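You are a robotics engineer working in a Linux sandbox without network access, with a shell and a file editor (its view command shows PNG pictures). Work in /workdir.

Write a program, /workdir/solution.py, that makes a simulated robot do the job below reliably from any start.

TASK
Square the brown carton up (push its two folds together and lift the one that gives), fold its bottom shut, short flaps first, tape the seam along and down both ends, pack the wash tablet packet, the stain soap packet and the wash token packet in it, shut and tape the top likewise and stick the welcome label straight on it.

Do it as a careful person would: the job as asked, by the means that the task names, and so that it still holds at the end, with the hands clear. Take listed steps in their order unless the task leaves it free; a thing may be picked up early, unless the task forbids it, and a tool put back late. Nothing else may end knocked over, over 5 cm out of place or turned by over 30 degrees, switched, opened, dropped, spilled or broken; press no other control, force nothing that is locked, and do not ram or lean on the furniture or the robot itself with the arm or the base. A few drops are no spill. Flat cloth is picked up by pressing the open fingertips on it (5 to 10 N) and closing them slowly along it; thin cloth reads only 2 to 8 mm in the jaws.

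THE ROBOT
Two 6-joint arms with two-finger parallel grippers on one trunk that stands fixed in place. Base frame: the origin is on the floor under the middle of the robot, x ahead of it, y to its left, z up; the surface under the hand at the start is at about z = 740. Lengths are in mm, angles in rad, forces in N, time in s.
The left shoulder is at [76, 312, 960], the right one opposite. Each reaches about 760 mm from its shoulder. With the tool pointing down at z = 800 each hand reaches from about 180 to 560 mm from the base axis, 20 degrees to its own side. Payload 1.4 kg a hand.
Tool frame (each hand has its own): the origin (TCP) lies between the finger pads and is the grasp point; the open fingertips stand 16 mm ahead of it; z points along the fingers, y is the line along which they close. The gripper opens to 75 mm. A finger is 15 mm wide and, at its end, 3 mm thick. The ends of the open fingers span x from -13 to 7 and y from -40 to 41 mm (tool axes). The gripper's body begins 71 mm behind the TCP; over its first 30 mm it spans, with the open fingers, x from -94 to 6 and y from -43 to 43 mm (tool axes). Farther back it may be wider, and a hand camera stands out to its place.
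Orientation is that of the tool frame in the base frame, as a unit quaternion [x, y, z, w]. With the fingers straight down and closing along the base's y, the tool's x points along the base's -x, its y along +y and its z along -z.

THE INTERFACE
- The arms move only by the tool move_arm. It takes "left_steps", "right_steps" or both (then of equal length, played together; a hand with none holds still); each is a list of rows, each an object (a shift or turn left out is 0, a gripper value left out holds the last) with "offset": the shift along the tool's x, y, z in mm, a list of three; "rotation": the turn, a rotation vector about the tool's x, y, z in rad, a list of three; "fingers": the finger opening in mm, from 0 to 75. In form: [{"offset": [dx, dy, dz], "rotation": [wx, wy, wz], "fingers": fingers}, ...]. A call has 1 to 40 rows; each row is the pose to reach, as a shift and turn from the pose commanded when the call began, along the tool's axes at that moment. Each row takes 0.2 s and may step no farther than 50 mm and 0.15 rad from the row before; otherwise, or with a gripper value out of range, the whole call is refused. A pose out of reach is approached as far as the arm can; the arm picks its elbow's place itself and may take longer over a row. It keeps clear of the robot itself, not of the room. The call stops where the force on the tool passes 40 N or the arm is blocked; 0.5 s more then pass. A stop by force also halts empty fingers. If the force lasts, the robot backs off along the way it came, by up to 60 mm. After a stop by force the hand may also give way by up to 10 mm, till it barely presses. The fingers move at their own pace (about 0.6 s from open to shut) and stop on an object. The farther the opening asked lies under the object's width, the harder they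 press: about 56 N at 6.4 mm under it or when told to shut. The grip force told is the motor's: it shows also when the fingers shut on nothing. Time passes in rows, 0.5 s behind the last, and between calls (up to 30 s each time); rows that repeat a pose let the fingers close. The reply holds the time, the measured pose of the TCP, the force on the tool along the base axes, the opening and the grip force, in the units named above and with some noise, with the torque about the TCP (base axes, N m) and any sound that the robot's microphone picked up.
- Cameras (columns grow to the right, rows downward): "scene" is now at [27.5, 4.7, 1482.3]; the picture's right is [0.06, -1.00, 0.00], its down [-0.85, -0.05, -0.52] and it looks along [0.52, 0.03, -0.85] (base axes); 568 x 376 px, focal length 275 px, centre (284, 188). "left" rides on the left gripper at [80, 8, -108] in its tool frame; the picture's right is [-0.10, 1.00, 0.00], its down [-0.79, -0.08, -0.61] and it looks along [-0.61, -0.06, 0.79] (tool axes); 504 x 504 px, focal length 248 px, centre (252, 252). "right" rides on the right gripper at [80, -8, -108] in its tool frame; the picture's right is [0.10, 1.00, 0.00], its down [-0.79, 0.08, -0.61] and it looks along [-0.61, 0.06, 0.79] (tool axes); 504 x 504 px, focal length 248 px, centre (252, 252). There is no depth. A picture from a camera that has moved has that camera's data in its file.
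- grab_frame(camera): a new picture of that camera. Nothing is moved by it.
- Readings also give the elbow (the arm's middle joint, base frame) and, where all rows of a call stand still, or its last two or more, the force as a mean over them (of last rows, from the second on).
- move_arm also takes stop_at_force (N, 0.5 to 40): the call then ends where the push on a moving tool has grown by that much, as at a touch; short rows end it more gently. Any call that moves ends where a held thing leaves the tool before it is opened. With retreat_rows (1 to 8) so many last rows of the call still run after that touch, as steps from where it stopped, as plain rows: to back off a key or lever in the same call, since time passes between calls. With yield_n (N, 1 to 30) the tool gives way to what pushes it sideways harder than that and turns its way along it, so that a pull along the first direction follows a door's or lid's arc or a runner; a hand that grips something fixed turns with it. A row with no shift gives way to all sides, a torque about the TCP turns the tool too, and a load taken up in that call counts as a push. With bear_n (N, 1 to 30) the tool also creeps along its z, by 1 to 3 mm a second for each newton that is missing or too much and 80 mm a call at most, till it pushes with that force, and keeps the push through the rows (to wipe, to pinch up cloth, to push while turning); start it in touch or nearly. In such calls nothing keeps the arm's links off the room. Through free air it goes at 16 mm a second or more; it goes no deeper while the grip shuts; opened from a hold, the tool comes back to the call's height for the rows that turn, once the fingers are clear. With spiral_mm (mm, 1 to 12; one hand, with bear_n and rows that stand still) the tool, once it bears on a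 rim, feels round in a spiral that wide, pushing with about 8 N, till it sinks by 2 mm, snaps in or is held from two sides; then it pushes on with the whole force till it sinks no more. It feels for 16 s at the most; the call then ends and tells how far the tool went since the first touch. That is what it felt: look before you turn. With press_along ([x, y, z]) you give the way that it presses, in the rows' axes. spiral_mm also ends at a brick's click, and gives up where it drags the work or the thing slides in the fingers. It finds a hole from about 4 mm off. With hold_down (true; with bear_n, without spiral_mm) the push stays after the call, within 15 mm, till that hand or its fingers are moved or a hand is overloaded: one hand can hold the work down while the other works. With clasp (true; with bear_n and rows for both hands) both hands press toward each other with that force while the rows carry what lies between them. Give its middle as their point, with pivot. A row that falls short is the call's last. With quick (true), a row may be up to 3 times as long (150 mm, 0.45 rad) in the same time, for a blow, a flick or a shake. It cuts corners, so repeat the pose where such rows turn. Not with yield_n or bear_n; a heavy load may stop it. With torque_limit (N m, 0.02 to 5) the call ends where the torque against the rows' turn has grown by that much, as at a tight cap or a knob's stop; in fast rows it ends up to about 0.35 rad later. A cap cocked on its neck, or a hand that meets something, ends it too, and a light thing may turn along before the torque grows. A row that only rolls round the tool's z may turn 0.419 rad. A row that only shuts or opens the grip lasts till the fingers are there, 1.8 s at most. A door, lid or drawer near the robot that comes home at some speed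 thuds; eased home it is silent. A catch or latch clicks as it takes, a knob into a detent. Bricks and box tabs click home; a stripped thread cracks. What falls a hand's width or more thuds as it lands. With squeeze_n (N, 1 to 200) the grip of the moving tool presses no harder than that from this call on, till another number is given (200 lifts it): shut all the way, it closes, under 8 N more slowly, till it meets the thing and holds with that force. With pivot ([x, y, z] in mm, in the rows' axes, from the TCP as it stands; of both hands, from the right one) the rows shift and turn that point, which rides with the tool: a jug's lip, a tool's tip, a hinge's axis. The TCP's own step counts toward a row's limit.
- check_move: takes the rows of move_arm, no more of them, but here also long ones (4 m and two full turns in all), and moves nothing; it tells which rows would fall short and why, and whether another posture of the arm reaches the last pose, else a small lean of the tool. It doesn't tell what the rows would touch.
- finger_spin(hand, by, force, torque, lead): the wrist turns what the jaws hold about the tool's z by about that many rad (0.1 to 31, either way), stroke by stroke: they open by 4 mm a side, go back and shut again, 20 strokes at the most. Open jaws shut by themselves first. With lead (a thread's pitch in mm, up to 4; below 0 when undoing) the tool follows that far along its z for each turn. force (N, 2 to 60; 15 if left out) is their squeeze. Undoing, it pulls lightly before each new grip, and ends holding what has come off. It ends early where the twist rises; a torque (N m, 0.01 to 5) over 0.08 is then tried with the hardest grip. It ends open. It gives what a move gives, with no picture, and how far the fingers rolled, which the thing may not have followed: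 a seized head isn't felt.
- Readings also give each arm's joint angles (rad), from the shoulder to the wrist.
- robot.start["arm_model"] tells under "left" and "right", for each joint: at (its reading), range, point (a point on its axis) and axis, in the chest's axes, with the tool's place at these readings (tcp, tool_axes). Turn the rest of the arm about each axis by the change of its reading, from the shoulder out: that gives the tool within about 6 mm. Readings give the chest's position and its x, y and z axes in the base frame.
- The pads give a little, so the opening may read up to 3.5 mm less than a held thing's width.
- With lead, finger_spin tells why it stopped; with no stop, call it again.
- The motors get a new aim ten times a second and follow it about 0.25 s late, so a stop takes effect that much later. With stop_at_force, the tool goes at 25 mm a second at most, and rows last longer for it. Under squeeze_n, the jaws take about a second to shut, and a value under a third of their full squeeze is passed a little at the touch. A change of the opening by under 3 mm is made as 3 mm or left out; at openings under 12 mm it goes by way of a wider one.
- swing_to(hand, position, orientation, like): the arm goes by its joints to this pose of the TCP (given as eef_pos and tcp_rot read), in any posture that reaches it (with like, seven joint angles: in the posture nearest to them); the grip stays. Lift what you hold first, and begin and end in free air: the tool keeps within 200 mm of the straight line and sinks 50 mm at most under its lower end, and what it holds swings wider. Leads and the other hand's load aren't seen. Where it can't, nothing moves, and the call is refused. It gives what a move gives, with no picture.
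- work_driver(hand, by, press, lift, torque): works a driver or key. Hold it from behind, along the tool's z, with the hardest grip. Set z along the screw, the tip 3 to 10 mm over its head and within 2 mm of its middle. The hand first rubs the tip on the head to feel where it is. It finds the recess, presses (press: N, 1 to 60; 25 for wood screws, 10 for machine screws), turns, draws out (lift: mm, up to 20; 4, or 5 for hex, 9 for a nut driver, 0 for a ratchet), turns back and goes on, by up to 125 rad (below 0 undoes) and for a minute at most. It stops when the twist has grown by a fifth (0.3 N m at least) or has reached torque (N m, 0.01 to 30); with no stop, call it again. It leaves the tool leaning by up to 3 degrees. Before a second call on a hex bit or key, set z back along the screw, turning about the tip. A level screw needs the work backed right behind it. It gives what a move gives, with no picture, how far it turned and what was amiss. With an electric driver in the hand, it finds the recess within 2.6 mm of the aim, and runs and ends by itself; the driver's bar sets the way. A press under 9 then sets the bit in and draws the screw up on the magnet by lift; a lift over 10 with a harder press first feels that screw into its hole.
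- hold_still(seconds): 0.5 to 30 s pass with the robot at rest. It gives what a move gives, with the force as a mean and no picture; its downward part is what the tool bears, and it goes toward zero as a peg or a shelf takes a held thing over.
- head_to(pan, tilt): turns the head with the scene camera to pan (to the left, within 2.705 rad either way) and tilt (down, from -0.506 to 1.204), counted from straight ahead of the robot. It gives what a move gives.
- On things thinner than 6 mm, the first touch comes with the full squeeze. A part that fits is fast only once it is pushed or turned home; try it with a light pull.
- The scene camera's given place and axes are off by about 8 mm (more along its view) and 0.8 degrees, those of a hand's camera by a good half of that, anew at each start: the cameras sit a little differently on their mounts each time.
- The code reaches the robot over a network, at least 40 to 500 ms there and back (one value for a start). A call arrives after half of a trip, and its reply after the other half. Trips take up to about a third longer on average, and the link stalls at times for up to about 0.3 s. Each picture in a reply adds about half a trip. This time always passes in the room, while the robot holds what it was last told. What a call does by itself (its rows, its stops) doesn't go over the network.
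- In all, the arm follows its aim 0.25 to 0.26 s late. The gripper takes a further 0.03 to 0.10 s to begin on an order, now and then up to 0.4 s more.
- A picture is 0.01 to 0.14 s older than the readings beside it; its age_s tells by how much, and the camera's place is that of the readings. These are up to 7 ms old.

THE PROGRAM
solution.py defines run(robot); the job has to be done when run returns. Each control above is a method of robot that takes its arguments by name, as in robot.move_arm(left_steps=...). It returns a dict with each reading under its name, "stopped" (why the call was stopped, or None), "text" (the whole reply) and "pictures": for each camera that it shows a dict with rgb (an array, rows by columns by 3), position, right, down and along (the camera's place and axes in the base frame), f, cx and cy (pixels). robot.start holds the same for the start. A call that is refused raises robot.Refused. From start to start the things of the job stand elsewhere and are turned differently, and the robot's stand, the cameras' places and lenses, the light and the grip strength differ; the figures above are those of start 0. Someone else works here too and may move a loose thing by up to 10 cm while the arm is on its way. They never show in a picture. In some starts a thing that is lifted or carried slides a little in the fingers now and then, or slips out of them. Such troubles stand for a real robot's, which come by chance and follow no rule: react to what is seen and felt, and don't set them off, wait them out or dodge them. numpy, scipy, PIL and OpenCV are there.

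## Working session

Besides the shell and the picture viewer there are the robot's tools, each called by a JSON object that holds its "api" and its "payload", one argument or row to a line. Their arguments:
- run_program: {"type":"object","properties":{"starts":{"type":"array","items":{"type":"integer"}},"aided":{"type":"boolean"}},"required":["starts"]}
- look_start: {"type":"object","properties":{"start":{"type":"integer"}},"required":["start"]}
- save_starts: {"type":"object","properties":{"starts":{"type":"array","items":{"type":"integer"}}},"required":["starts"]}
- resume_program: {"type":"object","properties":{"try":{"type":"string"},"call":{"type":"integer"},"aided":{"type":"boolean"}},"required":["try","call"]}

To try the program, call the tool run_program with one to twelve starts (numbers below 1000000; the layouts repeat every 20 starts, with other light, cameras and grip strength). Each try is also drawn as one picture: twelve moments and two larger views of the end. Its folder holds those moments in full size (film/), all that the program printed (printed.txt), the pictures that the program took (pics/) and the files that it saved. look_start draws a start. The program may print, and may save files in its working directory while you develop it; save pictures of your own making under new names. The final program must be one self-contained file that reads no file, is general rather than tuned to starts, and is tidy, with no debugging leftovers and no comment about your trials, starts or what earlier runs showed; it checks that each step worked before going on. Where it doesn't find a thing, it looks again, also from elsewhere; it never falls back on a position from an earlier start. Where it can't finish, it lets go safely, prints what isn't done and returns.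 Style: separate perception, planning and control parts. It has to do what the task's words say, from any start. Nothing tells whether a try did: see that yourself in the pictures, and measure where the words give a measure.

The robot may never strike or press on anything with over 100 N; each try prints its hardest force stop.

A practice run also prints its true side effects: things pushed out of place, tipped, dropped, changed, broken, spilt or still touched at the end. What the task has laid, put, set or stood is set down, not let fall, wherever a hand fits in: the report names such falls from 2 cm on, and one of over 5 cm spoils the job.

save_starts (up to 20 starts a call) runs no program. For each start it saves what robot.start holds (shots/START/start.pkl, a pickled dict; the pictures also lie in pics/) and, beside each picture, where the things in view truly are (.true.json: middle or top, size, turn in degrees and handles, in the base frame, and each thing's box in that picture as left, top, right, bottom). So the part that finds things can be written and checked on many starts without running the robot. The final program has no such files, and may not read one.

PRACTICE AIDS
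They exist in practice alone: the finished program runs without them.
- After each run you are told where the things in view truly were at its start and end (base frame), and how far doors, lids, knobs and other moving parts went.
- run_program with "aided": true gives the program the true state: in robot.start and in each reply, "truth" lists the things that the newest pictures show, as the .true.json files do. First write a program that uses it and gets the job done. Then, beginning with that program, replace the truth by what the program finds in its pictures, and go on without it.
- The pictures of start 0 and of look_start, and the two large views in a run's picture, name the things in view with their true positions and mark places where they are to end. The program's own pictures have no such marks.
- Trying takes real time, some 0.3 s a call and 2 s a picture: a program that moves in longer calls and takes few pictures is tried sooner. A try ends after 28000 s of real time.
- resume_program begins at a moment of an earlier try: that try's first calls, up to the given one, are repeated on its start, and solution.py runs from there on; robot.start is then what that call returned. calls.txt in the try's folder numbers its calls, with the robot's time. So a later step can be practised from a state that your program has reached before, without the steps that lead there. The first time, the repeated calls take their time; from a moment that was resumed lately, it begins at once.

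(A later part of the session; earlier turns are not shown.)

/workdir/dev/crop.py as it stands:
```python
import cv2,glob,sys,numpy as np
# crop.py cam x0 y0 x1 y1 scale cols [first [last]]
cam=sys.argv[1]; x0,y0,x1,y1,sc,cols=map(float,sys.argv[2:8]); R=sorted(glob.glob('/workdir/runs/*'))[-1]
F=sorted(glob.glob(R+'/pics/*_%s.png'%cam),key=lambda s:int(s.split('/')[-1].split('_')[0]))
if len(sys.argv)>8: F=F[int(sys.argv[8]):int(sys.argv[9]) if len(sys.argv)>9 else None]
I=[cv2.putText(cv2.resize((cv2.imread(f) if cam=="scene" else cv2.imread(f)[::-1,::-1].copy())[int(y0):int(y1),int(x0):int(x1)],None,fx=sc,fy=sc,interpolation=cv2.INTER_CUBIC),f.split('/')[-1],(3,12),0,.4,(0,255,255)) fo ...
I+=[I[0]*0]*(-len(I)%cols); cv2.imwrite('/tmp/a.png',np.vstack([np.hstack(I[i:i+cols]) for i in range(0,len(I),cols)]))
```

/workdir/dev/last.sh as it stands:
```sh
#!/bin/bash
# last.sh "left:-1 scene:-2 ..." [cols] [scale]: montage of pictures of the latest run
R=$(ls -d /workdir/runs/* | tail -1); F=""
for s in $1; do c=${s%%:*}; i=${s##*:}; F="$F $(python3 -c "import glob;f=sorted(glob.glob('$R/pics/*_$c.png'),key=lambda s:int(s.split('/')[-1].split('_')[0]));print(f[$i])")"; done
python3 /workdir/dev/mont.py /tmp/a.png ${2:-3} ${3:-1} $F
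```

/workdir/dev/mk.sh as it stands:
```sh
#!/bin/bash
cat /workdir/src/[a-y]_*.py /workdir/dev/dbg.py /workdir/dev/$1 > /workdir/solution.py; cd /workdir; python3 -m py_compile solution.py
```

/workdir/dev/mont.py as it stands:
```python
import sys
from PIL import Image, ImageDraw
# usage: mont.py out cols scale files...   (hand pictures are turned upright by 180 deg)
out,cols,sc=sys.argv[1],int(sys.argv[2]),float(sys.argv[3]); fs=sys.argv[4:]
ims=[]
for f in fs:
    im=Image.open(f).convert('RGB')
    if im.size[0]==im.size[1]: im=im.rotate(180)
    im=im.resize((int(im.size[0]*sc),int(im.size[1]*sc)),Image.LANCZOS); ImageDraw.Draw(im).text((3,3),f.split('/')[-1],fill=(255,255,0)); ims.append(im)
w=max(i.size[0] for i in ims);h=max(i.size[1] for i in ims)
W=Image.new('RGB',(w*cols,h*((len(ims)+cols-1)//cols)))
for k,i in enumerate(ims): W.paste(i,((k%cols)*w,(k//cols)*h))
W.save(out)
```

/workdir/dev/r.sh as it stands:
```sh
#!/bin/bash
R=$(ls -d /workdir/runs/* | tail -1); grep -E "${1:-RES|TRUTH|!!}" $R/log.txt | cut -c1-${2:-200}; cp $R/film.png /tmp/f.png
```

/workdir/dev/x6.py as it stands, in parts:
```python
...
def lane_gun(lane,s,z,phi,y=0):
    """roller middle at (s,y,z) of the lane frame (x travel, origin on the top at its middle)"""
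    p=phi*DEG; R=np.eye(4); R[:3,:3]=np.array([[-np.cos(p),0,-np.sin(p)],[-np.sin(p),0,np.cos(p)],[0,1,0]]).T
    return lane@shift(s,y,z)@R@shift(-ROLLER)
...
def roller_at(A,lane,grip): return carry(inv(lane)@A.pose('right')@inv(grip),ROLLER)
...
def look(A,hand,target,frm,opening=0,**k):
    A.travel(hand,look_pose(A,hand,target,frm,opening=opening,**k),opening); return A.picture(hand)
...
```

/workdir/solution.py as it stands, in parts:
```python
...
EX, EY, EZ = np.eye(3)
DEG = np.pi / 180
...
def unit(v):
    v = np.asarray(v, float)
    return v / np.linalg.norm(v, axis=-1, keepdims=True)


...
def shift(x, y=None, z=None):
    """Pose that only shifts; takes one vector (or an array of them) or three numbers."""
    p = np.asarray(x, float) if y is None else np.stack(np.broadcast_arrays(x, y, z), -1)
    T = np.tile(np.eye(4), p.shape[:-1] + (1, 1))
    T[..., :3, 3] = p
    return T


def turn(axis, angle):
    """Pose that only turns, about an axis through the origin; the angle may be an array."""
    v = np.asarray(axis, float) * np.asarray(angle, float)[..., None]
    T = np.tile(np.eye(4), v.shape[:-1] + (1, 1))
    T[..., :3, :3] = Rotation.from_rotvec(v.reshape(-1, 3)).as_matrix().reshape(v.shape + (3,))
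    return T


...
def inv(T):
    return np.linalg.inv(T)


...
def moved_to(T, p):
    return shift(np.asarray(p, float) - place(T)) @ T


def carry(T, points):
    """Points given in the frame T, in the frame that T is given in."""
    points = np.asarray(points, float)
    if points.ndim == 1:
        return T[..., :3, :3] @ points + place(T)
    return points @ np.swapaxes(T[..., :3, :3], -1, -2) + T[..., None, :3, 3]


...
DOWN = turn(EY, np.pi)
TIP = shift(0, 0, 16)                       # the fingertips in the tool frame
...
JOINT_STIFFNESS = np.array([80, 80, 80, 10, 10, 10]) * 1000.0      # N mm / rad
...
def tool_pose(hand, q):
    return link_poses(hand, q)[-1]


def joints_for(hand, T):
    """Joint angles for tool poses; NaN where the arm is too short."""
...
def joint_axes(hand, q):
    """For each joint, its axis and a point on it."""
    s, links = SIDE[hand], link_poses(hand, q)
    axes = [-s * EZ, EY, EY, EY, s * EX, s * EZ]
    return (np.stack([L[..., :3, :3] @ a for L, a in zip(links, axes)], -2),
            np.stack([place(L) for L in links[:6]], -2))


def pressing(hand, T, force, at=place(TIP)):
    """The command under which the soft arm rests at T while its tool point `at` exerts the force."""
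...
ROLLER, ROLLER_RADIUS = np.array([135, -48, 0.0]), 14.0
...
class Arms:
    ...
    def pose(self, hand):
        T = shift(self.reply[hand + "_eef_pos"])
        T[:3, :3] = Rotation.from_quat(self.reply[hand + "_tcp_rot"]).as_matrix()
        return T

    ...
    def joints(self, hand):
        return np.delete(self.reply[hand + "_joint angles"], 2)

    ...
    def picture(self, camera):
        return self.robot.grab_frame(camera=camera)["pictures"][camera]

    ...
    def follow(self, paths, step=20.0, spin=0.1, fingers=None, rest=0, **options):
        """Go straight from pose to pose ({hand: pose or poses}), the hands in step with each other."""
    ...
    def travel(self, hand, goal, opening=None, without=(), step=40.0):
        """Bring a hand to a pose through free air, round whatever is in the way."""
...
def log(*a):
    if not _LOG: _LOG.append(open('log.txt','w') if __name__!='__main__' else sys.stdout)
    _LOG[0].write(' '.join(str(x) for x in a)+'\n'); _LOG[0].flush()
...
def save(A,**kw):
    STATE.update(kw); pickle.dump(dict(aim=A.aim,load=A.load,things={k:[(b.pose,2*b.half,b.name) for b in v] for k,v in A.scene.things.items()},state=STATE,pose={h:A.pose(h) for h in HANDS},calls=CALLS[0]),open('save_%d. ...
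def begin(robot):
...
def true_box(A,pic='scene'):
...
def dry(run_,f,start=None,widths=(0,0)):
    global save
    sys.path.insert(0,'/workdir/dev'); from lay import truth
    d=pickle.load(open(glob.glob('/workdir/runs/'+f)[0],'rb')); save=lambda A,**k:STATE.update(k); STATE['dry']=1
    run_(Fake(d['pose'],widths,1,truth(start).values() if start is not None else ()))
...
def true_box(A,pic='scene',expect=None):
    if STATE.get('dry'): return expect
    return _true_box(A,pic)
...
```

View /tmp/a.png

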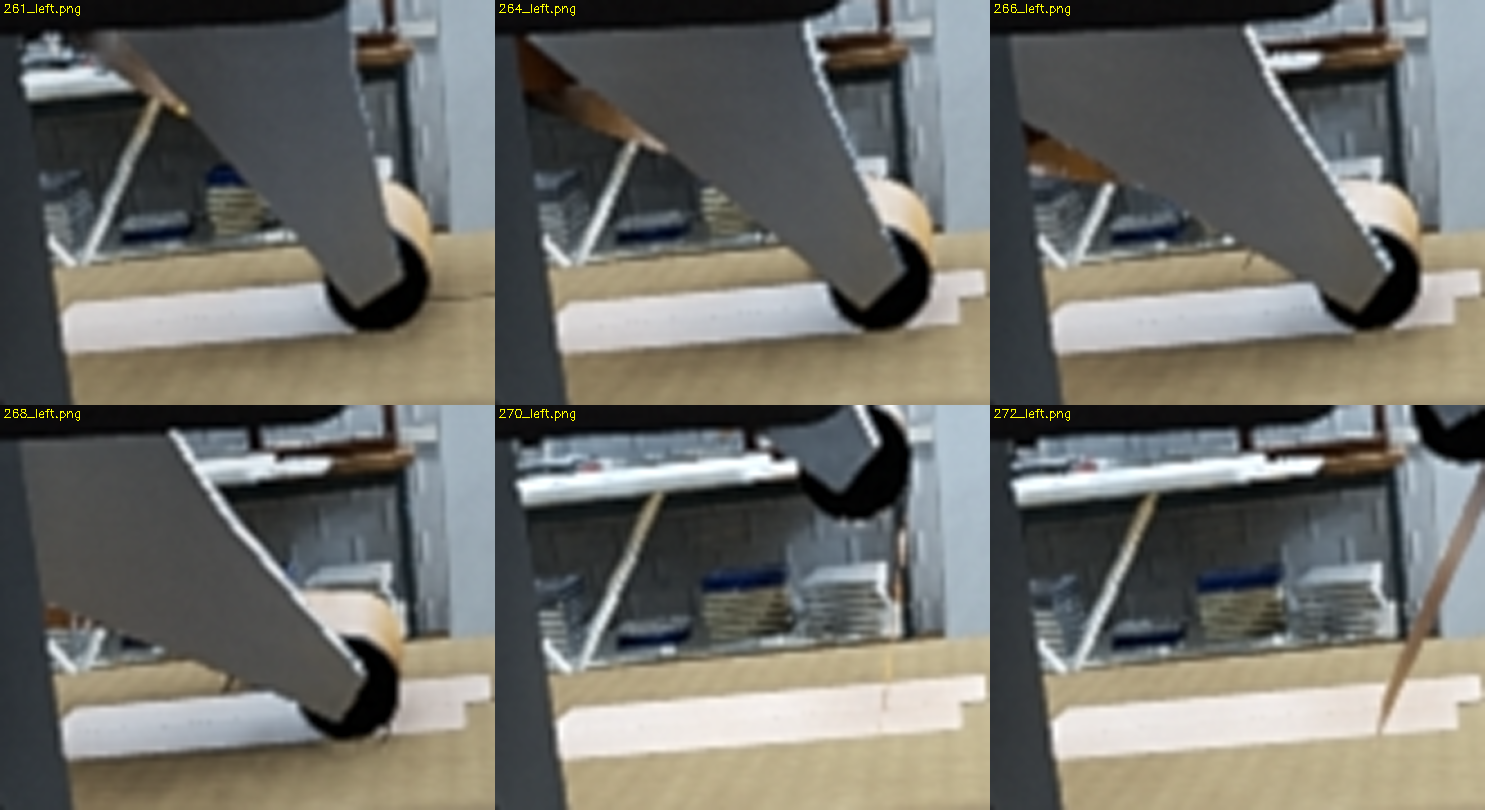

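```bash
cd /workdir/dev; cat >> y0.py <<'E'
GUN_WEIGHT=4.7
def gun_strain(q,grip,force):
    """joint offsets for the gun's weight and a force exerted by the roller"""
    T=tool_pose('right',q); axes,pts=joint_axes('right',q); G=T@inv(grip)
    tq=lambda p,f:np.sum(axes*np.cross(p-pts,f),-1)
    return (tq(carry(G,ROLLER),force)+tq(carry(G,[10,0,0]),GUN_WEIGHT*EZ))/JOINT_STIFFNESS
class Stroke:
    def __init__(s,A,lane,grip): s.A,s.lane,s.grip,s.trim=A,lane,grip,np.zeros(6)
    def at(s): return roller_at(s.A,s.lane,s.grip)
    def go(s,p,phi,n=None,F=0,y=0,gain=.6,step=6,follow=True):
        """n: outward normal in (s,z)"""
        A=s.A; p=np.array([p[0],y,p[1]],float); f=np.zeros(3)
        if n is not None:
            n=unit([n[0],0,n[1]]); f=-F*n
            if follow: p=p+n*np.clip((s.at()-p)@n,-10,10)
        q=joints_for('right',lane_gun(s.lane,p[0],p[2],phi,p[1])@s.grip)
        A.follow({'right':tool_pose('right',q+gun_strain(q,s.grip,s.lane[:3,:3]@f)+s.trim)},step)
        r=s.at()
        if n is not None: p=p+n*((r-p)@n)
        e=joints_for('right',lane_gun(s.lane,p[0],p[2],phi,p[1])@s.grip)-A.joints('right'); s.trim=np.clip(s.trim+gain*e,-.12,.12)
        G=inv(s.lane)@A.pose('right')@inv(s.grip); log('roller',r,'phi %.0f'%(np.arctan2(-G[2,0],-G[0,0])/DEG),'cmd',p,phi,F,'trim',s.trim/DEG); true_box(A,None)
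E
cp y0.py x6.py; cat >> x6.py <<'E'
def run(robot):
    A=begin(robot); grip=STATE['grip']; L0=STATE['lane']; lane=shift(3,8,4)@L0
    S=Stroke(A,lane,grip)
    hold=lambda z,F=0:pressing('left',moved_to(L0@turn(EX,-30*DEG)@turn(EZ,np.pi/2)@DOWN,carry(L0,[0,-62,z]))@inv(TIP),[0,0,-F])
    hold=lambda z,F=0:pressing('left',moved_to(L0@turn(EX,20*DEG)@turn(EZ,np.pi)@DOWN,carry(L0,[-10,-62,z]))@inv(TIP),[0,0,-F])
    for s,p in((20,65),(45,55),(70,50),(90,45)): S.go((s,14),p,(0,1),5)
    A.travel('left',hold(40),0); A.follow({'left':hold(3)},8); A.follow({'left':hold(3,12)},6); save(A)
    S.go((108,14),40,(0,1),5)
    for a in(25,50,75): S.go((110+14*np.sin(a*DEG),-2+14*np.cos(a*DEG)),35,(np.sin(a*DEG),np.cos(a*DEG)),4)
    for z in(-12,-28,-42,-55): S.go((127,z),32,(1,0),4)
    A.picture('left'); save(A,trim=S.trim)
    for p in(40,47,54,61): S.go((127+max(0,p-45)*.5,-55),p,(1,0),4); A.picture('left')
    S.go((160,-50),55); A.picture('left'); S.go((165,10),55); A.picture('left'); S.go((165,60),55); A.picture('scene'); save(A)
if __name__=='__main__': dry(run,'044*/save_206.pkl',8,(0,22))
E
./mk.sh x6.py; cd /tmp; python3 /workdir/solution.py | grep -E '!!|gap|look|Err|Trou|#'
```

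```text
   #207 t6 r [ 319   47 1124] lag [-8 -1  9] F [0 0 0] w 22 m0.56 
   #208 t8 r [ 267   48 1113] lag [-9 -2 10] F [0 0 0] w 22 m0.66 
   #209 t10 r [ 230   49 1105] lag [-9 -3 11] F [0 0 0] w 22 m0.55 
   #210 t12 r [ 197   49 1096] lag [-9 -3 12] F [0 0 0] w 22 m0.46 
   #211 t14 l [408  78 959] lag [2 0 1] F [0 0 0] w 0.0 m0.25 
   #212 t16 l [408  79 922] lag [2 0 1] F [0 0 0] w 0.0 m0.40 
   #213 t18 l [404  97 886] lag [2 0 1] F [0 0 0] w 0.0 m0.41 
   #214 t20 r [ 166   50 1088] lag [-9 -3 13] F [0 0 0] w 22 m0.38 
   #215 t21 r [ 152   49 1097] lag [-9 -4 13] F [0 0 0] w 22 m0.32 
   #216 t22 r [ 140   50 1104] lag [-9 -4 14] F [0 0 0] w 22 m0.34 
   #217 t23 r [ 129   51 1100] lag [-9 -4 14] F [0 0 0] w 22 m0.30 
   #218 t25 r [ 124   50 1064] lag [-10  -4  14] F [0 0 0] w 22 m0.18 
   #219 t27 r [ 125   48 1030] lag [-11  -4  14] F [0 0 0] w 22 m0.11 
   #220 t28 r [ 124   47 1009] lag [-11  -4  14] F [0 0 0] w 22 m0.06 
   #221 t29 r [ 120   47 1000] lag [-11  -4  14] F [0 0 0] w 22 m0.03 
   #223 t31 r [ 138   51 1028] lag [-11  -4  14] F [0 0 0] w 22 m0.11 
   #225 t32 r [ 161   52 1039] lag [-11  -3  13] F [0 0 0] w 22 m0.18 
   #227 t34 r [ 192   50 1047] lag [-10  -3  12] F [0 0 0] w 22 m0.26 
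   #229 t36 r [ 222   48 1053] lag [-10  -2  12] F [0 0 0] w 22 m0.35 
   #231 t39 r [ 146   54 1037] lag [-11  -4  13] F [0 0 0] w 22 m0.27 
   #233 t42 r [ 151   58 1100] lag [-9 -4 13] F [0 0 0] w 22 m0.48 
   #235 t44 r [ 155   58 1151] lag [-8 -4 13] F [0 0 0] w 22 m0.67 
```

```bash
cd /workdir/dev; sed -i 's/a\*DEG)),35,/a*DEG)),39,/; s/for z in(-12,-28,-42,-55): S.go((127,z),32/for z in(-12,-28,-45): S.go((127,z),38/; s/for p in(40,47,54,61)/for p in(44,50,56,62,68)/; s/\*.5,-55)/*.5,-45)/; s/S.go((160,-50),55)/S.go((160,-40),55)/' x6.py; ./mk.sh x6.py; cd /tmp; python3 /workdir/solution.py | grep -E '!!|gap|look|Err|Trou'
```

```text
(no output)
```

{"api": "resume_program", "payload": {
  "try": "044_start8",
  "call": 206,
  "aided": true
}}

```text
start 8: the program ran to its end; ended at 394 s after 31 calls; force stops 0; side effects: wc carton front bottom is still touched; wc gun is still touched; picture: runs/051_start8/film.png
truly, at the start (base frame, mm): brown carton middle [476.0, 97.0, 742.0], turned -90.0 degrees; wash tablet packet middle [575.0, 414.0, 758.0], turned -31.0 degrees; brown carton inside top [431.0, 97.0, 818.0], turned -90.0 degrees; stain soap packet middle [348.0, 355.0, 755.0], turned 94.0 degrees; wash token packet middle [683.0, 122.0, 755.0], turned -36.0 degrees; welcome label middle [590.0, -235.0, 815.0], turned -90.0 degrees; brown carton back bottom flap middle [387.0, -53.0, 751.0], turned to 0.0 degrees (shut 90.0, open 0.0); brown carton left bottom flap middle [391.0, 132.0, 748.0], turned to 0.0 degrees (shut 90.0, open 0.0); brown carton left wall middle [476.0, 132.0, 748.0], turned to 2.0 degrees (shut 90.0, open 0.0); brown carton front bottom flap middle [387.0, 97.0, 742.0], turned to 0.0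 degrees (shut 90.0, open 0.0); brown carton back wall middle [476.0, -53.0, 751.0], turned to 178.0 degrees (shut 90.0, open 0.0); brown carton left top flap middle [561.0, 132.0, 748.0], turned to 0.0 degrees (shut 90.0, open 0.0); brown carton front top flap middle [565.0, 97.0, 742.0], turned to 0.0 degrees (shut 90.0, open 0.0); brown carton back top flap middle [564.0, -53.0, 751.0], turned to 0.0 degrees (shut 90.0, open 0.0)
truly, at the end (base frame, mm): brown carton middle [400.0, 96.0, 866.0], turned 179.0 degrees; wash tablet packet middle [575.0, 414.0, 758.0], turned -31.0 degrees; brown carton inside top [399.0, 20.0, 911.0], turned 179.0 degrees; stain soap packet middle [334.0, 328.0, 755.0], turned 95.0 degrees; wash token packet middle [683.0, 122.0, 755.0], turned -36.0 degrees; welcome label middle [590.0, -235.0, 815.0], turned -90.0 degrees; brown carton front bottom flap middle [399.0, 58.0, 917.0], turned to 90.4 degrees (shut 90.0, open 0.0); red tape gun middle [192.0, 29.0, 1113.0], turned -4.0 degrees; brown carton left bottom flap middle [469.0, 19.0, 911.0], turned to 93.3 degrees (shut 90.0, open 0.0); brown carton back bottom flap middle [391.0, -19.0, 917.0], turned to 90.3 degrees (shut 90.0, open 0.0); brown carton front top flap middle [400.0, 96.0, 778.0], turned to 0.4 degrees (shut 90.0, open 0.0); brown carton right wall middle [283.0, 22.0, 866.0], turned to 87.4 degrees (shut 90.0, open 0.0); label feeder middle [616.0, -235.0, 777.0], turned -90.0 degrees; leaflet middle [834.0, 100.0, 873.0], turned -90.0 degrees
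truly, parts that move: brown carton back bottom flap turns from 90 (shut) to 0 (open) degrees: 0 at the start, 0 to 90.3 on the way, 90.3 at the end; brown carton left bottom flap turns from 90 (shut) to 0 (open) degrees: 0 at the start, 0 to 93.3 on the way, 93.3 at the end; brown carton left wall turns from 90 (shut) to 0 (open) degrees: 2 at the start, 2 to 2 on the way, 2 at the end; brown carton front bottom flap turns from 90 (shut) to 0 (open) degrees: 0 at the start, 0 to 90.4 on the way, 90.4 at the end; brown carton back wall turns from 90 (shut) to 0 (open) degrees: 178 at the start, 92.6 to 178 on the way, 92.6 at the end; brown carton left top flap turns from 90 (shut) to 0 (open) degrees: 0 at the start, 0 to 0 on the way, 0 at the end; brown carton front top flap turns from 90 (shut) to 0 (open) degrees: 0 at the start, -0.2 to 0.4 on the way, 0.4 at the end; brown carton back top flap turns from 90 (shut) to 0 (open) degrees: 0 at the start, 0 to 0 on the way, 0 at the end
```

```bash
cd /workdir/dev; ./r.sh '#|roller|TEXT|BOX' 200 | sed 's/ W 87.*//' ;  python3 crop.py scene 180 150 420 376 4 1 -1 && echo fresh
```

```text
   #207 t348 r [ 329   48 1118] lag [1 0 4] F [1 0 0] w 21.8 m0.58  rip, rip, rip
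roller [21.5  1.8 14.7] phi 66 cmd [20.   0.  14.7] 65 5 trim [ 0.   0.2  0.2 -0.6 -0.4 -0.2]
BOX [394.9  19.6 866.4] yaw 178.8 Z [  -0.    0. -100.]
   #208 t351 r [ 273   50 1105] lag [2 1 6] F [2 0 1] w 21.8 m0.63  rip
roller [45.5 -0.4 13.5] phi 55 cmd [45.   0.  13.5] 55 5 trim [-0.   0.1  0.4 -0.8 -0.4 -0.3]
BOX [394.9  19.6 866.4] yaw 178.8 Z [  -0.    0. -100.]
   #209 t353 r [ 234   50 1097] lag [3 0 9] F [2 0 1] w 21.8 m0.52  rip
roller [69.4 -0.  13.4] phi 50 cmd [70.   0.  13.4] 50 5 trim [ 0.1  0.1  0.4 -0.8 -0.3 -0.3]
BOX [394.8  19.6 866.4] yaw 178.8 Z [  -0.    0. -100.]
   #210 t355 r [ 200   50 1088] lag [3 1 9] F [3 1 1] w 21.8 m0.43  rip
roller [90.2 -0.5 12.7] phi 45 cmd [90.   0.  12.7] 45 5 trim [ 0.1 -0.   0.5 -0.9 -0.3 -0.3]
BOX [394.8  19.6 866.4] yaw 178.8 Z [  -0.    0. -100.]
   #211 t358 l [408  78 959] lag [ 1 -1  1] F [-4  1 -2] w 0.0 m0.27 
   #212 t360 l [409  79 925] lag [2 0 3] F [ 0 -1  1] w 0.0 m0.40 
   #213 t362 l [408  80 922] lag [  6 -18  36] F [-1  0 11] w 0.0 m0.40 
   #214 t364 r [ 169   51 1076] lag [3 1 9] F [ 1 -1  0] w 21.8 m0.34  rip
roller [107.5  -0.   12.3] phi 40 cmd [108.    0.   12.3] 40 5 trim [-0.1 -0.1  0.6 -0.9 -0.6 -0.3]
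BOX [394.8  19.6 866.4] yaw 178.8 Z [  -0.    0. -100.]
   #215 t365 r [ 163   50 1073] lag [ -2   1 -10] F [1 1 0] w 21.8 m0.31 
roller [107.9   1.4  13.3] phi 38 cmd [115.5   0.    9.8] 39 4 trim [ 0.1 -0.3  0.3 -0.  -1.   0.4]
BOX [394.9  19.6 866.4] yaw 178.8 Z [  -0.    0. -100.]
   #216 t366 r [ 166   49 1072] lag [ -2   1 -22] F [ 0 -2 -1] w 21.8 m0.30 
roller [104.    4.7  13.4] phi 37 cmd [114.1   0.    1.4] 39 4 trim [-0.1  0.1  0.7 -0.3 -2.6  1.5]
BOX [394.9  19.6 866.4] yaw 178.8 Z [  -0.    0. -100.]
   #217 t368 r [ 169   49 1071] lag [ -3   0 -35] F [-1  0 -3] w 21.8 m0.28 
roller [99.2  2.  14.7] phi 36 cmd [104.1   0.   -3.6] 39 4 trim [-1.6  1.2  0.7 -0.3 -5.2  2.8]
BOX [394.9  19.6 866.4] yaw 178.8 Z [  -0.    0. -100.]
   #218 t369 r [ 166   51 1068] lag [ -1   1 -30] F [ 0 -1 -1] w 21.8 m0.24 
roller [97.8 -5.2 14.4] phi 35 cmd [ 97.8   0.  -12. ] 38 4 trim [-3.9  2.5  0.5  0.9 -6.9  4.1]
BOX [394.9  19.6 866.4] yaw 178.8 Z [  -0.    0. -100.]
   #219 t371 r [ 174   52 1064] lag [-3  1 -5] F [-1  0  0] w 21.8 m0.21 
roller [ 86.7 -10.5  13.3] phi 33 cmd [ 86.7   0.  -28. ] 38 4 trim [-6.6  4.3  0.3  2.7 -6.9  5.6]
BOX [394.9  19.6 866.4] yaw 178.8 Z [  -0.    0. -100.]
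   #220 t373 r [ 191   50 1059] lag [-3  3 27] F [0 1 2] w 21.8 m0.17  rip
roller [66.7 -8.5 11.7] phi 31 cmd [ 66.7   0.  -45. ] 38 4 trim [-6.9  6.9 -0.4  5.6 -6.9  6.9]
BOX [394.9  19.6 866.4] yaw 178.8 Z [  -0.    0. -100.]
   #222 t375 r [ 214   51 1069] lag [ 0  3 44] F [-1  1  5] w 21.8 m0.25  rip
roller [54.1 -9.7 11. ] phi 36 cmd [ 54.1   0.  -45. ] 44 4 trim [-6.9  6.9 -1.8  6.9 -6.9  6.9]
BOX [394.9  19.5 866.4] yaw 178.7 Z [  -0.    0. -100.]
   #224 t377 r [ 232   51 1083] lag [ 1  3 40] F [-2 -1  0] w 21.8 m0.34 
roller [ 51.  -10.7  12.1] phi 42 cmd [ 51.   0. -45.] 50 4 trim [-6.9  6.9 -2.9  6.9 -6.9  6.9]
BOX [394.9  19.5 866.4] yaw 178.6 Z [  -0.    0. -100.]
   #226 t379 r [ 250   49 1095] lag [ 1  1 32] F [0 0 3] w 21.8 m0.42 
roller [ 49.5 -10.4  12.4] phi 48 cmd [ 49.5   0.  -45. ] 56 4 trim [-6.9  6.9 -4.3  6.9 -6.9  6.9]
BOX [394.9  19.5 866.4] yaw 178.6 Z [  -0.    0. -100.]
   #228 t381 r [ 269   47 1106] lag [ 0  0 24] F [-2 -1  1] w 21.8 m0.50 
roller [ 48.6 -10.   13.8] phi 54 cmd [ 48.6   0.  -45. ] 62 4 trim [-6.9  6.9 -5.8  6.9 -6.9  6.9]
BOX [394.9  19.5 866.4] yaw 178.6 Z [  -0.    0. -100.]
   #230 t383 r [ 288   46 1115] lag [ 0  0 17] F [-1 -1  0] w 21.8 m0.58 
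roller [ 47.4 -11.   14.6] phi 60 cmd [ 47.4   0.  -45. ] 68 4 trim [-6.9  6.9 -6.9  6.9 -6.9  6.9]
BOX [394.9  19.7 866.4] yaw 178.6 Z [  -0.    0. -100.]
   #232 t388 r [ 183   62 1047] lag [ -4  -4 -39] F [ 1  1 -4] w 21.8 m0.41  snap
roller [157.5   2.  -51.5] phi 63 cmd [160.   0. -40.] 55 0 trim [-3.   3.  -2.3  3.1 -3.   3.6]
BOX [394.9  19.7 866.4] yaw 178.6 Z [  -0.    0. -100.]
   #234 t391 r [ 161   55 1095] lag [ -3  -1 -46] F [ 1  0 -7] w 21.8 m0.50 
roller [170.1   1.9  -1.2] phi 59 cmd [165.   0.  10.] 55 0 trim [-1.4  1.3 -0.9  2.  -1.4  1.5]
BOX [394.9  19.7 866.4] yaw 178.6 Z [  -0.    0. -100.]
   #236 t394 r [ 156   52 1147] lag [ -1   1 -47] F [-1  0 -3] w 21.8 m0.67 
roller [166.    2.5  54.3] phi 57 cmd [165.   0.  60.] 55 0 trim [-0.8  0.7 -0.3  1.2 -0.9  0.8]
BOX [394.9  19.7 866.4] yaw 178.6 Z [  -0.    0. -100.]
fresh
```

View /tmp/a.png

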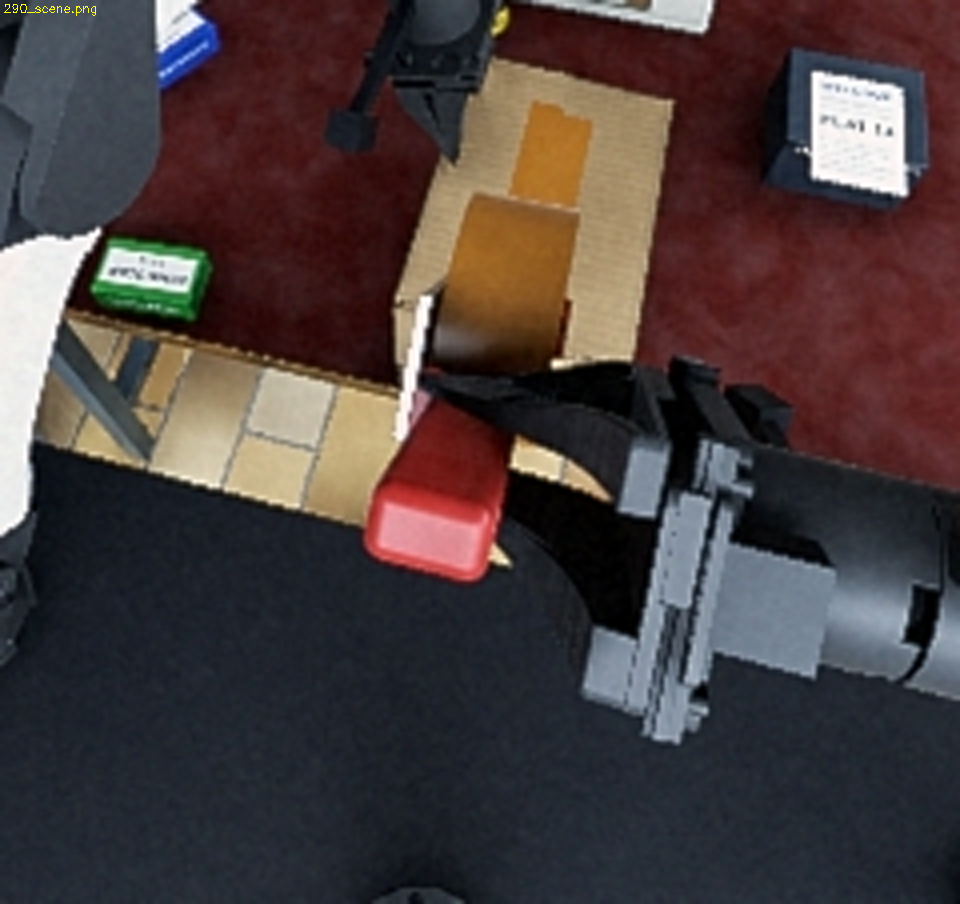

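```bash
cd /workdir/dev; cp y0.py x6.py; cat >> x6.py <<'E'
def run(robot):
    A=begin(robot); grip=STATE['grip']; L0=STATE['lane']; lane=shift(3,8,4)@L0
    S=Stroke(A,lane,grip); S.trim=np.array([.1,0,.5,-.9,-.3,-.3])*DEG
    S.go((110,14),40,(0,1),4); S.go((125,12),39,gain=.3); S.go((136,-6),38,gain=.3)
    S.go((128,-6),38,(1,0),4,follow=False)
    for z in(-20,-35,-48): S.go((128,z),38,(1,0),4)
    save(A,trim=S.trim)
    for p in(44,50,56,62,68): S.go((128,-48),p,(1,0),4)
    S.go((160,-40),55); S.go((165,10),55); S.go((165,30),55,y=60);  A.picture('scene'); save(A)
    look(A,'left',carry(lane,[110,0,-20]),[-.6,.8,.4],dist=260,opening=75)
if __name__=='__main__': dry(run,'051*/save_213.pkl',8,(0,22))
E
./mk.sh x6.py; cd /tmp; python3 /workdir/solution.py | grep -E '!!|gap|look|Err|Trou'
```

```text
look 0.7009546044149553 47.00581382180858
```

{"api": "resume_program", "payload": {
  "try": "051_start8",
  "call": 213,
  "aided": true
}}

```text
start 8: the program ran to its end; ended at 399 s after 18 calls; force stops 0; side effects: wc gun is still touched; picture: runs/052_start8/film.png
truly, at the start (base frame, mm): brown carton middle [476.0, 97.0, 742.0], turned -90.0 degrees; wash tablet packet middle [575.0, 414.0, 758.0], turned -31.0 degrees; brown carton inside top [431.0, 97.0, 818.0], turned -90.0 degrees; stain soap packet middle [348.0, 355.0, 755.0], turned 94.0 degrees; wash token packet middle [683.0, 122.0, 755.0], turned -36.0 degrees; welcome label middle [590.0, -235.0, 815.0], turned -90.0 degrees; brown carton back bottom flap middle [387.0, -53.0, 751.0], turned to 0.0 degrees (shut 90.0, open 0.0); brown carton left bottom flap middle [391.0, 132.0, 748.0], turned to 0.0 degrees (shut 90.0, open 0.0); brown carton left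 wall middle [476.0, 132.0, 748.0], turned to 2.0 degrees (shut 90.0, open 0.0); brown carton front bottom flap middle [387.0, 97.0, 742.0], turned to 0.0 degrees (shut 90.0, open 0.0); brown carton back wall middle [476.0, -53.0, 751.0], turned to 178.0 degrees (shut 90.0, open 0.0); brown carton left top flap middle [561.0, 132.0, 748.0], turned to 0.0 degrees (shut 90.0, open 0.0); brown carton front top flap middle [565.0, 97.0, 742.0], turned to 0.0 degrees (shut 90.0, open 0.0); brown carton back top flap middle [564.0, -53.0, 751.0], turned to 0.0 degrees (shut 90.0, open 0.0)
truly, at the end (base frame, mm): brown carton middle [397.0, 87.0, 866.0], turned 179.0 degrees; wash tablet packet middle [575.0, 414.0, 758.0], turned -31.0 degrees; brown carton inside top [395.0, 10.0, 911.0], turned 179.0 degrees; stain soap packet middle [334.0, 328.0, 755.0], turned 95.0 degrees; wash token packet middle [683.0, 122.0, 755.0], turned -36.0 degrees; welcome label middle [590.0, -235.0, 815.0], turned -90.0 degrees; red tape gun middle [188.0, -32.0, 1087.0], turned -3.0 degrees; brown carton right wall middle [280.0, 13.0, 866.0], turned to 87.4 degrees (shut 90.0, open 0.0); brown carton right bottom flap middle [318.0, 11.0, 913.0], turned to 90.9 degrees (shut 90.0, open 0.0); brown carton front bottom flap middle [396.0, 49.0, 917.0], turned to 90.4 degrees (shut 90.0, open 0.0); brown carton right top flap middle [280.0, 13.0, 782.0], turned to -0.0 degrees (shut 90.0, open 0.0); brown carton front top flap middle [397.0, 86.0, 778.0], turned to 1.1 degrees (shut 90.0, open 0.0); brown carton back bottom flap middle [388.0, -28.0, 917.0], turned to 90.2 degrees (shut 90.0, open 0.0); brown carton left bottom flap middle [466.0, 10.0, 911.0], turned to 93.2 degrees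 (shut 90.0, open 0.0)
truly, parts that move: brown carton back bottom flap turns from 90 (shut) to 0 (open) degrees: 0 at the start, 0 to 90.3 on the way, 90.2 at the end; brown carton left bottom flap turns from 90 (shut) to 0 (open) degrees: 0 at the start, 0 to 93.2 on the way, 93.2 at the end; brown carton left wall turns from 90 (shut) to 0 (open) degrees: 2 at the start, 2 to 2 on the way, 2 at the end; brown carton front bottom flap turns from 90 (shut) to 0 (open) degrees: 0 at the start, 0 to 90.4 on the way, 90.4 at the end; brown carton back wall turns from 90 (shut) to 0 (open) degrees: 178 at the start, 92.6 to 178 on the way, 92.6 at the end; brown carton left top flap turns from 90 (shut) to 0 (open) degrees: 0 at the start, 0 to 0 on the way, 0 at the end; brown carton front top flap turns from 90 (shut) to 0 (open) degrees: 0 at the start, -0.2 to 1.1 on the way, 1.1 at the end; brown carton back top flap turns from 90 (shut) to 0 (open) degrees: 0 at the start, 0 to 0 on the way, 0 at the end
```

```bash
cd /workdir/dev; ./r.sh '#|roller|TEXT' 200 | sed 's/ W 87.*//' ;  ./last.sh "left:-1 scene:-1" 2 1.4
```

```text
   #214 t364 r [ 166   51 1077] lag [ 2  0 -4] F [ 2  1 -2] w 21.8 m0.34 
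roller [109.4  -0.8  13.2] phi 40 cmd [110.    0.   13.2] 40 4 trim [-0.1 -0.1  0.2 -0.4 -0.5 -0.1]
   #215 t367 r [ 147   52 1081] lag [ -2   2 -48] F [ 2  2 -3] w 21.8 m0.32 
roller [125.1  -4.4  19.7] phi 38 cmd [125.   0.  12.] 39 0 trim [-0.2 -0.1  0.3 -0.1 -0.5  0. ]
   #216 t368 r [ 134   52 1063] lag [ -2   0 -42] F [ 0 -1 -3] w 21.8 m0.24 
roller [136.2  -5.2   3.8] phi 37 cmd [136.   0.  -6.] 38 0 trim [-0.3  0.   0.4  0.2 -0.5  0.1]
   #217 t370 r [ 159   47 1067] lag [ -4   1 -44] F [ 0  0 -3] w 21.8 m0.24 
roller [103.7   8.5  16.4] phi 34 cmd [103.7   0.   -6. ] 38 4 trim [-4.5  1.9 -0.2  0.2 -6.9  2.4]
   #218 t372 r [ 179   49 1064] lag [ -2   1 -26] F [-1  0 -1] w 21.8 m0.23 
roller [82.5 -0.6 14. ] phi 33 cmd [ 82.5   0.  -20. ] 38 4 trim [-6.9  4.4 -0.4  0.2 -6.9  4.5]
   #219 t374 r [ 194   50 1062] lag [-3  2  1] F [-2  0  3] w 21.8 m0.20  rip
roller [65.8 -4.9 12.7] phi 32 cmd [ 65.8   0.  -35. ] 38 4 trim [-6.9  6.9 -1.1  2.2 -6.9  6.3]
   #220 t376 r [ 198   56 1059] lag [-1  2 32] F [-2 -1  4] w 21.8 m0.19 
roller [ 60.4 -13.4  11.3] phi 31 cmd [ 60.4   0.  -48. ] 38 4 trim [-6.9  6.9 -1.4  5.3 -6.9  6.9]
   #221 t377 r [ 213   54 1070] lag [-2  3 40] F [-2 -3  1] w 21.8 m0.26 
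roller [ 56.  -13.   11.6] phi 36 cmd [ 56.   0. -48.] 44 4 trim [-6.9  6.9 -2.1  6.9 -6.9  6.9]
   #222 t379 r [ 232   52 1083] lag [-2  3 40] F [-2  0  2] w 21.8 m0.33 
roller [ 50.6 -13.4  11.8] phi 42 cmd [ 50.6   0.  -48. ] 50 4 trim [-6.9  6.9 -3.3  6.9 -6.9  6.9]
   #223 t381 r [ 253   50 1095] lag [-2  2 32] F [-1 -1  1] w 21.8 m0.42 
roller [ 46.7 -12.5  12.7] phi 48 cmd [ 46.7   0.  -48. ] 56 4 trim [-6.9  6.9 -4.4  6.9 -6.9  6.9]
   #224 t382 r [ 274   48 1106] lag [-3  2 26] F [0 0 1] w 21.8 m0.51 
roller [ 42.1 -13.   14. ] phi 54 cmd [ 42.1   0.  -48. ] 62 4 trim [-6.9  6.9 -5.9  6.9 -6.9  6.9]
   #225 t384 r [ 296   45 1115] lag [-4  1 19] F [-2  1 -1] w 21.8 m0.59 
roller [ 39.  -12.   14.5] phi 60 cmd [ 39.   0. -48.] 68 4 trim [-6.9  6.9 -6.9  6.9 -6.9  6.9]
   #226 t389 r [ 184   62 1047] lag [ -4  -4 -39] F [ 0 -1 -4] w 21.8 m0.41  rip, snap
roller [158.    1.8 -51.8] phi 63 cmd [160.   0. -40.] 55 0 trim [-2.9  2.9 -2.3  3.2 -2.7  3.6]
   #227 t391 r [ 161   55 1095] lag [ -3  -1 -45] F [ 0  0 -5] w 21.8 m0.49 
roller [168.2   1.   -0.5] phi 59 cmd [165.   0.  10.] 55 0 trim [-1.3  1.2 -1.   2.3 -1.1  1.7]
   #228 t395 r [ 152   -8 1120] lag [ -3   2 -42] F [ 1  1 -4] w 21.8 m0.48 
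roller [169.6  61.3  26.9] phi 57 cmd [165.  60.  30.] 55 0 trim [-1.1  0.7 -0.5  1.7 -1.   0.8]
   #230 t398 l [254 146 895] lag [3 0 2] F [0 0 1] w 75.1 m0.71 
```

View /tmp/a.png

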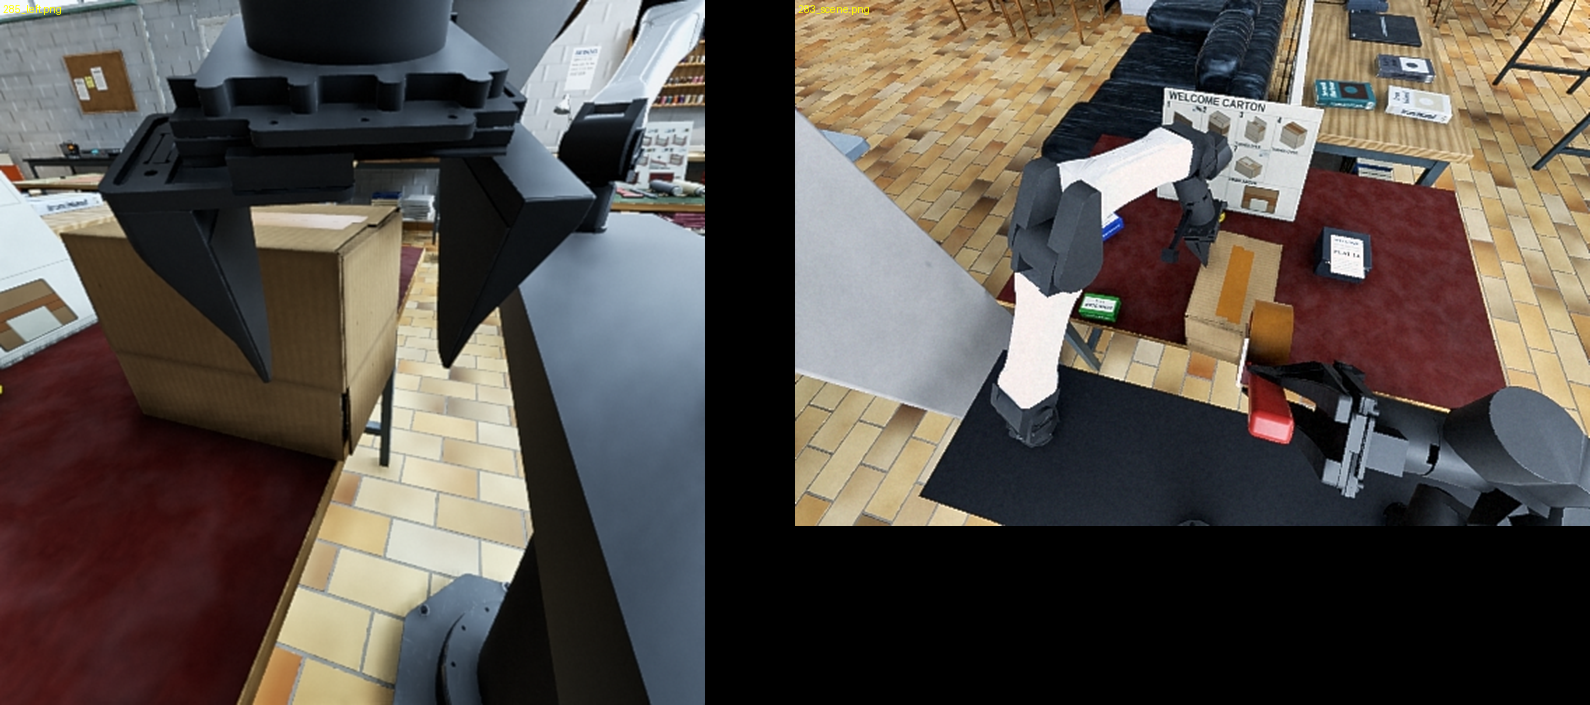

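```bash
cd /workdir/dev; cp y0.py x6.py; cat >> x6.py <<'E'
def run(robot):
    A=begin(robot); grip=STATE['grip']; L0=STATE['lane']; lane=shift(3,8,4)@L0
    S=Stroke(A,lane,grip); S.trim=np.array([.1,0,.5,-.9,-.3,-.3])*DEG
    S.go((112,14),40,(0,1),4); S.go((130,5),39,gain=.5)
    for i in range(4):
        S.go((136,-16),38,gain=.7)
        if S.at()[2]<-11: break
    S.go((128,-14),38,(1,0),4,follow=False)
    for z in(-24,-36,-48): S.go((128,z),38,(1,0),4)
    save(A,trim=S.trim)
    for p in(44,50,56,62,68): S.go((128,-48),p,(1,0),4)
    S.go((160,-40),55); S.go((165,10),55); S.go((165,30),55,y=60);  A.picture('scene'); save(A)
    A.follow({'left':shift(0,0,30)@A.pose('left')})
    look(A,'left',carry(lane,[110,0,-20]),[-.6,.8,.4],dist=260,opening=75)
if __name__=='__main__': dry(run,'051*/save_213.pkl',8,(0,22))
E
./mk.sh x6.py; cd /tmp; python3 /workdir/solution.py | grep -E '!!|gap|look|Err|Trou'
```

```text
look 0.7009546044149553 47.00581382180858
```

{"api": "resume_program", "payload": {
  "try": "051_start8",
  "call": 213,
  "aided": true
}}

```text
start 8: the program ran to its end; ended at 398 s after 20 calls; force stops 0; side effects: wc gun is still touched; picture: runs/053_start8/film.png
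truly, at the start (base frame, mm): brown carton middle [476.0, 97.0, 742.0], turned -90.0 degrees; wash tablet packet middle [575.0, 414.0, 758.0], turned -31.0 degrees; brown carton inside top [431.0, 97.0, 818.0], turned -90.0 degrees; stain soap packet middle [348.0, 355.0, 755.0], turned 94.0 degrees; wash token packet middle [683.0, 122.0, 755.0], turned -36.0 degrees; welcome label middle [590.0, -235.0, 815.0], turned -90.0 degrees; brown carton back bottom flap middle [387.0, -53.0, 751.0], turned to 0.0 degrees (shut 90.0, open 0.0); brown carton left bottom flap middle [391.0, 132.0, 748.0], turned to 0.0 degrees (shut 90.0, open 0.0); brown carton left wall middle [476.0, 132.0, 748.0], turned to 2.0 degrees (shut 90.0, open 0.0); brown carton front bottom flap middle [387.0, 97.0, 742.0], turned to 0.0 degrees (shut 90.0, open 0.0); brown carton back wall middle [476.0, -53.0, 751.0], turned to 178.0 degrees (shut 90.0, open 0.0); brown carton left top flap middle [561.0, 132.0, 748.0], turned to 0.0 degrees (shut 90.0, open 0.0); brown carton front top flap middle [565.0, 97.0, 742.0], turned to 0.0 degrees (shut 90.0, open 0.0); brown carton back top flap middle [564.0, -53.0, 751.0], turned to 0.0 degrees (shut 90.0, open 0.0)
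truly, at the end (base frame, mm): brown carton middle [401.0, 97.0, 866.0], turned -179.0 degrees; wash tablet packet middle [575.0, 414.0, 758.0], turned -31.0 degrees; brown carton inside top [402.0, 20.0, 911.0], turned -179.0 degrees; stain soap packet middle [334.0, 328.0, 755.0], turned 95.0 degrees; wash token packet middle [683.0, 122.0, 755.0], turned -36.0 degrees; welcome label middle [590.0, -235.0, 815.0], turned -90.0 degrees; red tape gun middle [188.0, -34.0, 1085.0], turned -5.0 degrees; brown carton right wall middle [287.0, 18.0, 866.0], turned to 87.5 degrees (shut 90.0, open 0.0); brown carton right bottom flap middle [325.0, 17.0, 913.0], turned to 90.9 degrees (shut 90.0, open 0.0); brown carton front bottom flap middle [402.0, 58.0, 917.0], turned to 90.4 degrees (shut 90.0, open 0.0); brown carton right top flap middle [287.0, 18.0, 782.0], turned to -0.0 degrees (shut 90.0, open 0.0); brown carton front top flap middle [401.0, 96.0, 778.0], turned to 1.5 degrees (shut 90.0, open 0.0); brown carton back bottom flap middle [397.0, -19.0, 917.0], turned to 90.2 degrees (shut 90.0, open 0.0)
truly, parts that move: brown carton back bottom flap turns from 90 (shut) to 0 (open) degrees: 0 at the start, 0 to 90.3 on the way, 90.2 at the end; brown carton left bottom flap turns from 90 (shut) to 0 (open) degrees: 0 at the start, 0 to 93.3 on the way, 93.2 at the end; brown carton left wall turns from 90 (shut) to 0 (open) degrees: 2 at the start, 2 to 2 on the way, 2 at the end; brown carton front bottom flap turns from 90 (shut) to 0 (open) degrees: 0 at the start, 0 to 90.4 on the way, 90.4 at the end; brown carton back wall turns from 90 (shut) to 0 (open) degrees: 178 at the start, 92.5 to 178 on the way, 92.5 at the end; brown carton left top flap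 turns from 90 (shut) to 0 (open) degrees: 0 at the start, 0 to 0 on the way, 0 at the end; brown carton front top flap turns from 90 (shut) to 0 (open) degrees: 0 at the start, 0 to 1.5 on the way, 1.5 at the end; brown carton back top flap turns from 90 (shut) to 0 (open) degrees: 0 at the start, 0 to 0 on the way, 0 at the end
```

```bash
cd /workdir/dev; ./r.sh '#|roller|TEXT|SAV' 200 | sed 's/ W 87.*//' ;  ./last.sh "left:-1 scene:-1" 2 1.4
```

```text
   #214 t364 r [ 163   51 1077] lag [ 1  1 -4] F [ 1 -1 -2] w 21.8 m0.34 
roller [112.9  -1.4  12.7] phi 40 cmd [112.    0.   12.7] 40 4 trim [-0.1 -0.1  0.5 -0.8 -0.4 -0.2]
   #215 t366 r [ 142   52 1076] lag [ -2   2 -45] F [ 1 -1 -6] w 21.8 m0.29 
roller [129.1  -6.   15.9] phi 38 cmd [130.   0.   5.] 39 0 trim [-0.3 -0.   0.5 -0.  -0.4  0.2]
   #216 t368 r [ 135   52 1050] lag [ -2   0 -42] F [ 0 -1 -3] w 21.8 m0.21 
roller [135.6  -3.6  -9.7] phi 38 cmd [136.   0. -16.] 38 0 trim [-0.5 -0.   0.5  0.8 -0.5  0.4]
   #217 t369 r [ 135   51 1048] lag [ -3   0 -40] F [ 1  0 -4] w 21.8 m0.21 
roller [135.2  -2.6 -11.2] phi 37 cmd [136.   0. -16.] 38 0 trim [-0.6 -0.   0.5  1.4 -0.6  0.6]
   #218 t371 r [ 144   51 1046] lag [-21   5 -50] F [-5  1 -3] w 21.8 m0.21  rip
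roller [125.4   0.3 -11.6] phi 37 cmd [125.4   0.  -14. ] 38 4 trim [-1.3  0.1  0.3  1.7 -1.5  1.1]
   #219 t372 r [ 146   52 1041] lag [-23   5 -46] F [-5  0 -3] w 21.8 m0.20  rip
roller [125.1  -3.  -19.5] phi 38 cmd [125.1   0.  -24. ] 38 4 trim [-1.   0.2  0.7  1.4 -0.9  1. ]
   #220 t373 r [ 147   51 1026] lag [-23   4 -46] F [-6  0 -1] w 21.8 m0.15 
roller [125.   -1.7 -35.1] phi 38 cmd [125.   0. -36.] 38 4 trim [-0.7  0.2  0.8  1.5 -0.4  0.8]
   #221 t374 r [ 147   51 1012] lag [-23   4 -46] F [-3 -1 -3] w 21.8 m0.12  rip
roller [125.1  -0.9 -48.6] phi 38 cmd [125.1   0.  -48. ] 38 4 trim [-0.4  0.2  0.8  1.6  0.1  0.6]
SAVED at call 221 053_start8
   #222 t376 r [ 162   49 1020] lag [-23   3 -54] F [-5  0 -5] w 21.8 m0.16 
roller [124.3   3.2 -52.1] phi 44 cmd [124.3   0.  -48. ] 44 4 trim [-0.8 -0.1  0.3  2.2 -0.8  0.8]
   #223 t378 r [ 181   48 1032] lag [-22   2 -59] F [-3 -1 -2] w 21.8 m0.24  snap
roller [122.1   5.2 -51.3] phi 50 cmd [122.1   0.  -48. ] 50 4 trim [-0.9  0.4  0.2  1.3 -1.1  1. ]
   #224 t380 r [ 199   48 1044] lag [-24   1 -59] F [-5 -1 -4] w 21.8 m0.30 
roller [122.5   3.2 -49. ] phi 56 cmd [122.5   0.  -48. ] 56 4 trim [-0.7  0.7  0.1  1.  -1.1  0.8]
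   #225 t381 r [ 215   50 1055] lag [-26   3 -56] F [-5 -1 -4] w 21.8 m0.37 
roller [123.6  -2.5 -45.4] phi 62 cmd [123.6   0.  -48. ] 62 4 trim [-0.5  0.7  0.2  1.3 -0.6  0.5]
   #226 t383 r [ 230   50 1064] lag [-30   4 -50] F [-8 -2 -1] w 21.8 m0.44 
roller [124.2  -4.1 -40.8] phi 67 cmd [124.2   0.  -48. ] 68 4 trim [-0.7  1.   0.3  1.5 -0.5  0.6]
   #227 t387 r [ 159   52 1046] lag [ -3  -2 -42] F [ 2  2 -5] w 21.8 m0.28 
roller [161.3   2.4 -46.7] phi 56 cmd [160.   0. -40.] 55 0 trim [-0.5  0.4  0.4  1.3 -0.4  0.2]
   #228 t390 r [ 152   51 1095] lag [ -3   0 -47] F [-1  0 -5] w 21.8 m0.45 
roller [165.7   2.2   4. ] phi 55 cmd [165.   0.  10.] 55 0 trim [-0.6  0.3  0.1  1.2 -0.6  0.3]
   #229 t393 r [ 151   -9 1118] lag [ -2   2 -45] F [ 0  1 -5] w 21.8 m0.46 
roller [165.1  61.6  26.5] phi 55 cmd [165.  60.  30.] 55 0 trim [-1.1  0.3 -0.1  1.1 -1.3  0.5]
SAVED at call 230 053_start8
   #231 t394 l [411  79 951] lag [1 0 0] F [-6  2 -3] w 0.0 m0.29 
   #232 t398 l [254 144 896] lag [ 3 -2  3] F [-1 -1  2] w 75.1 m0.71 
```

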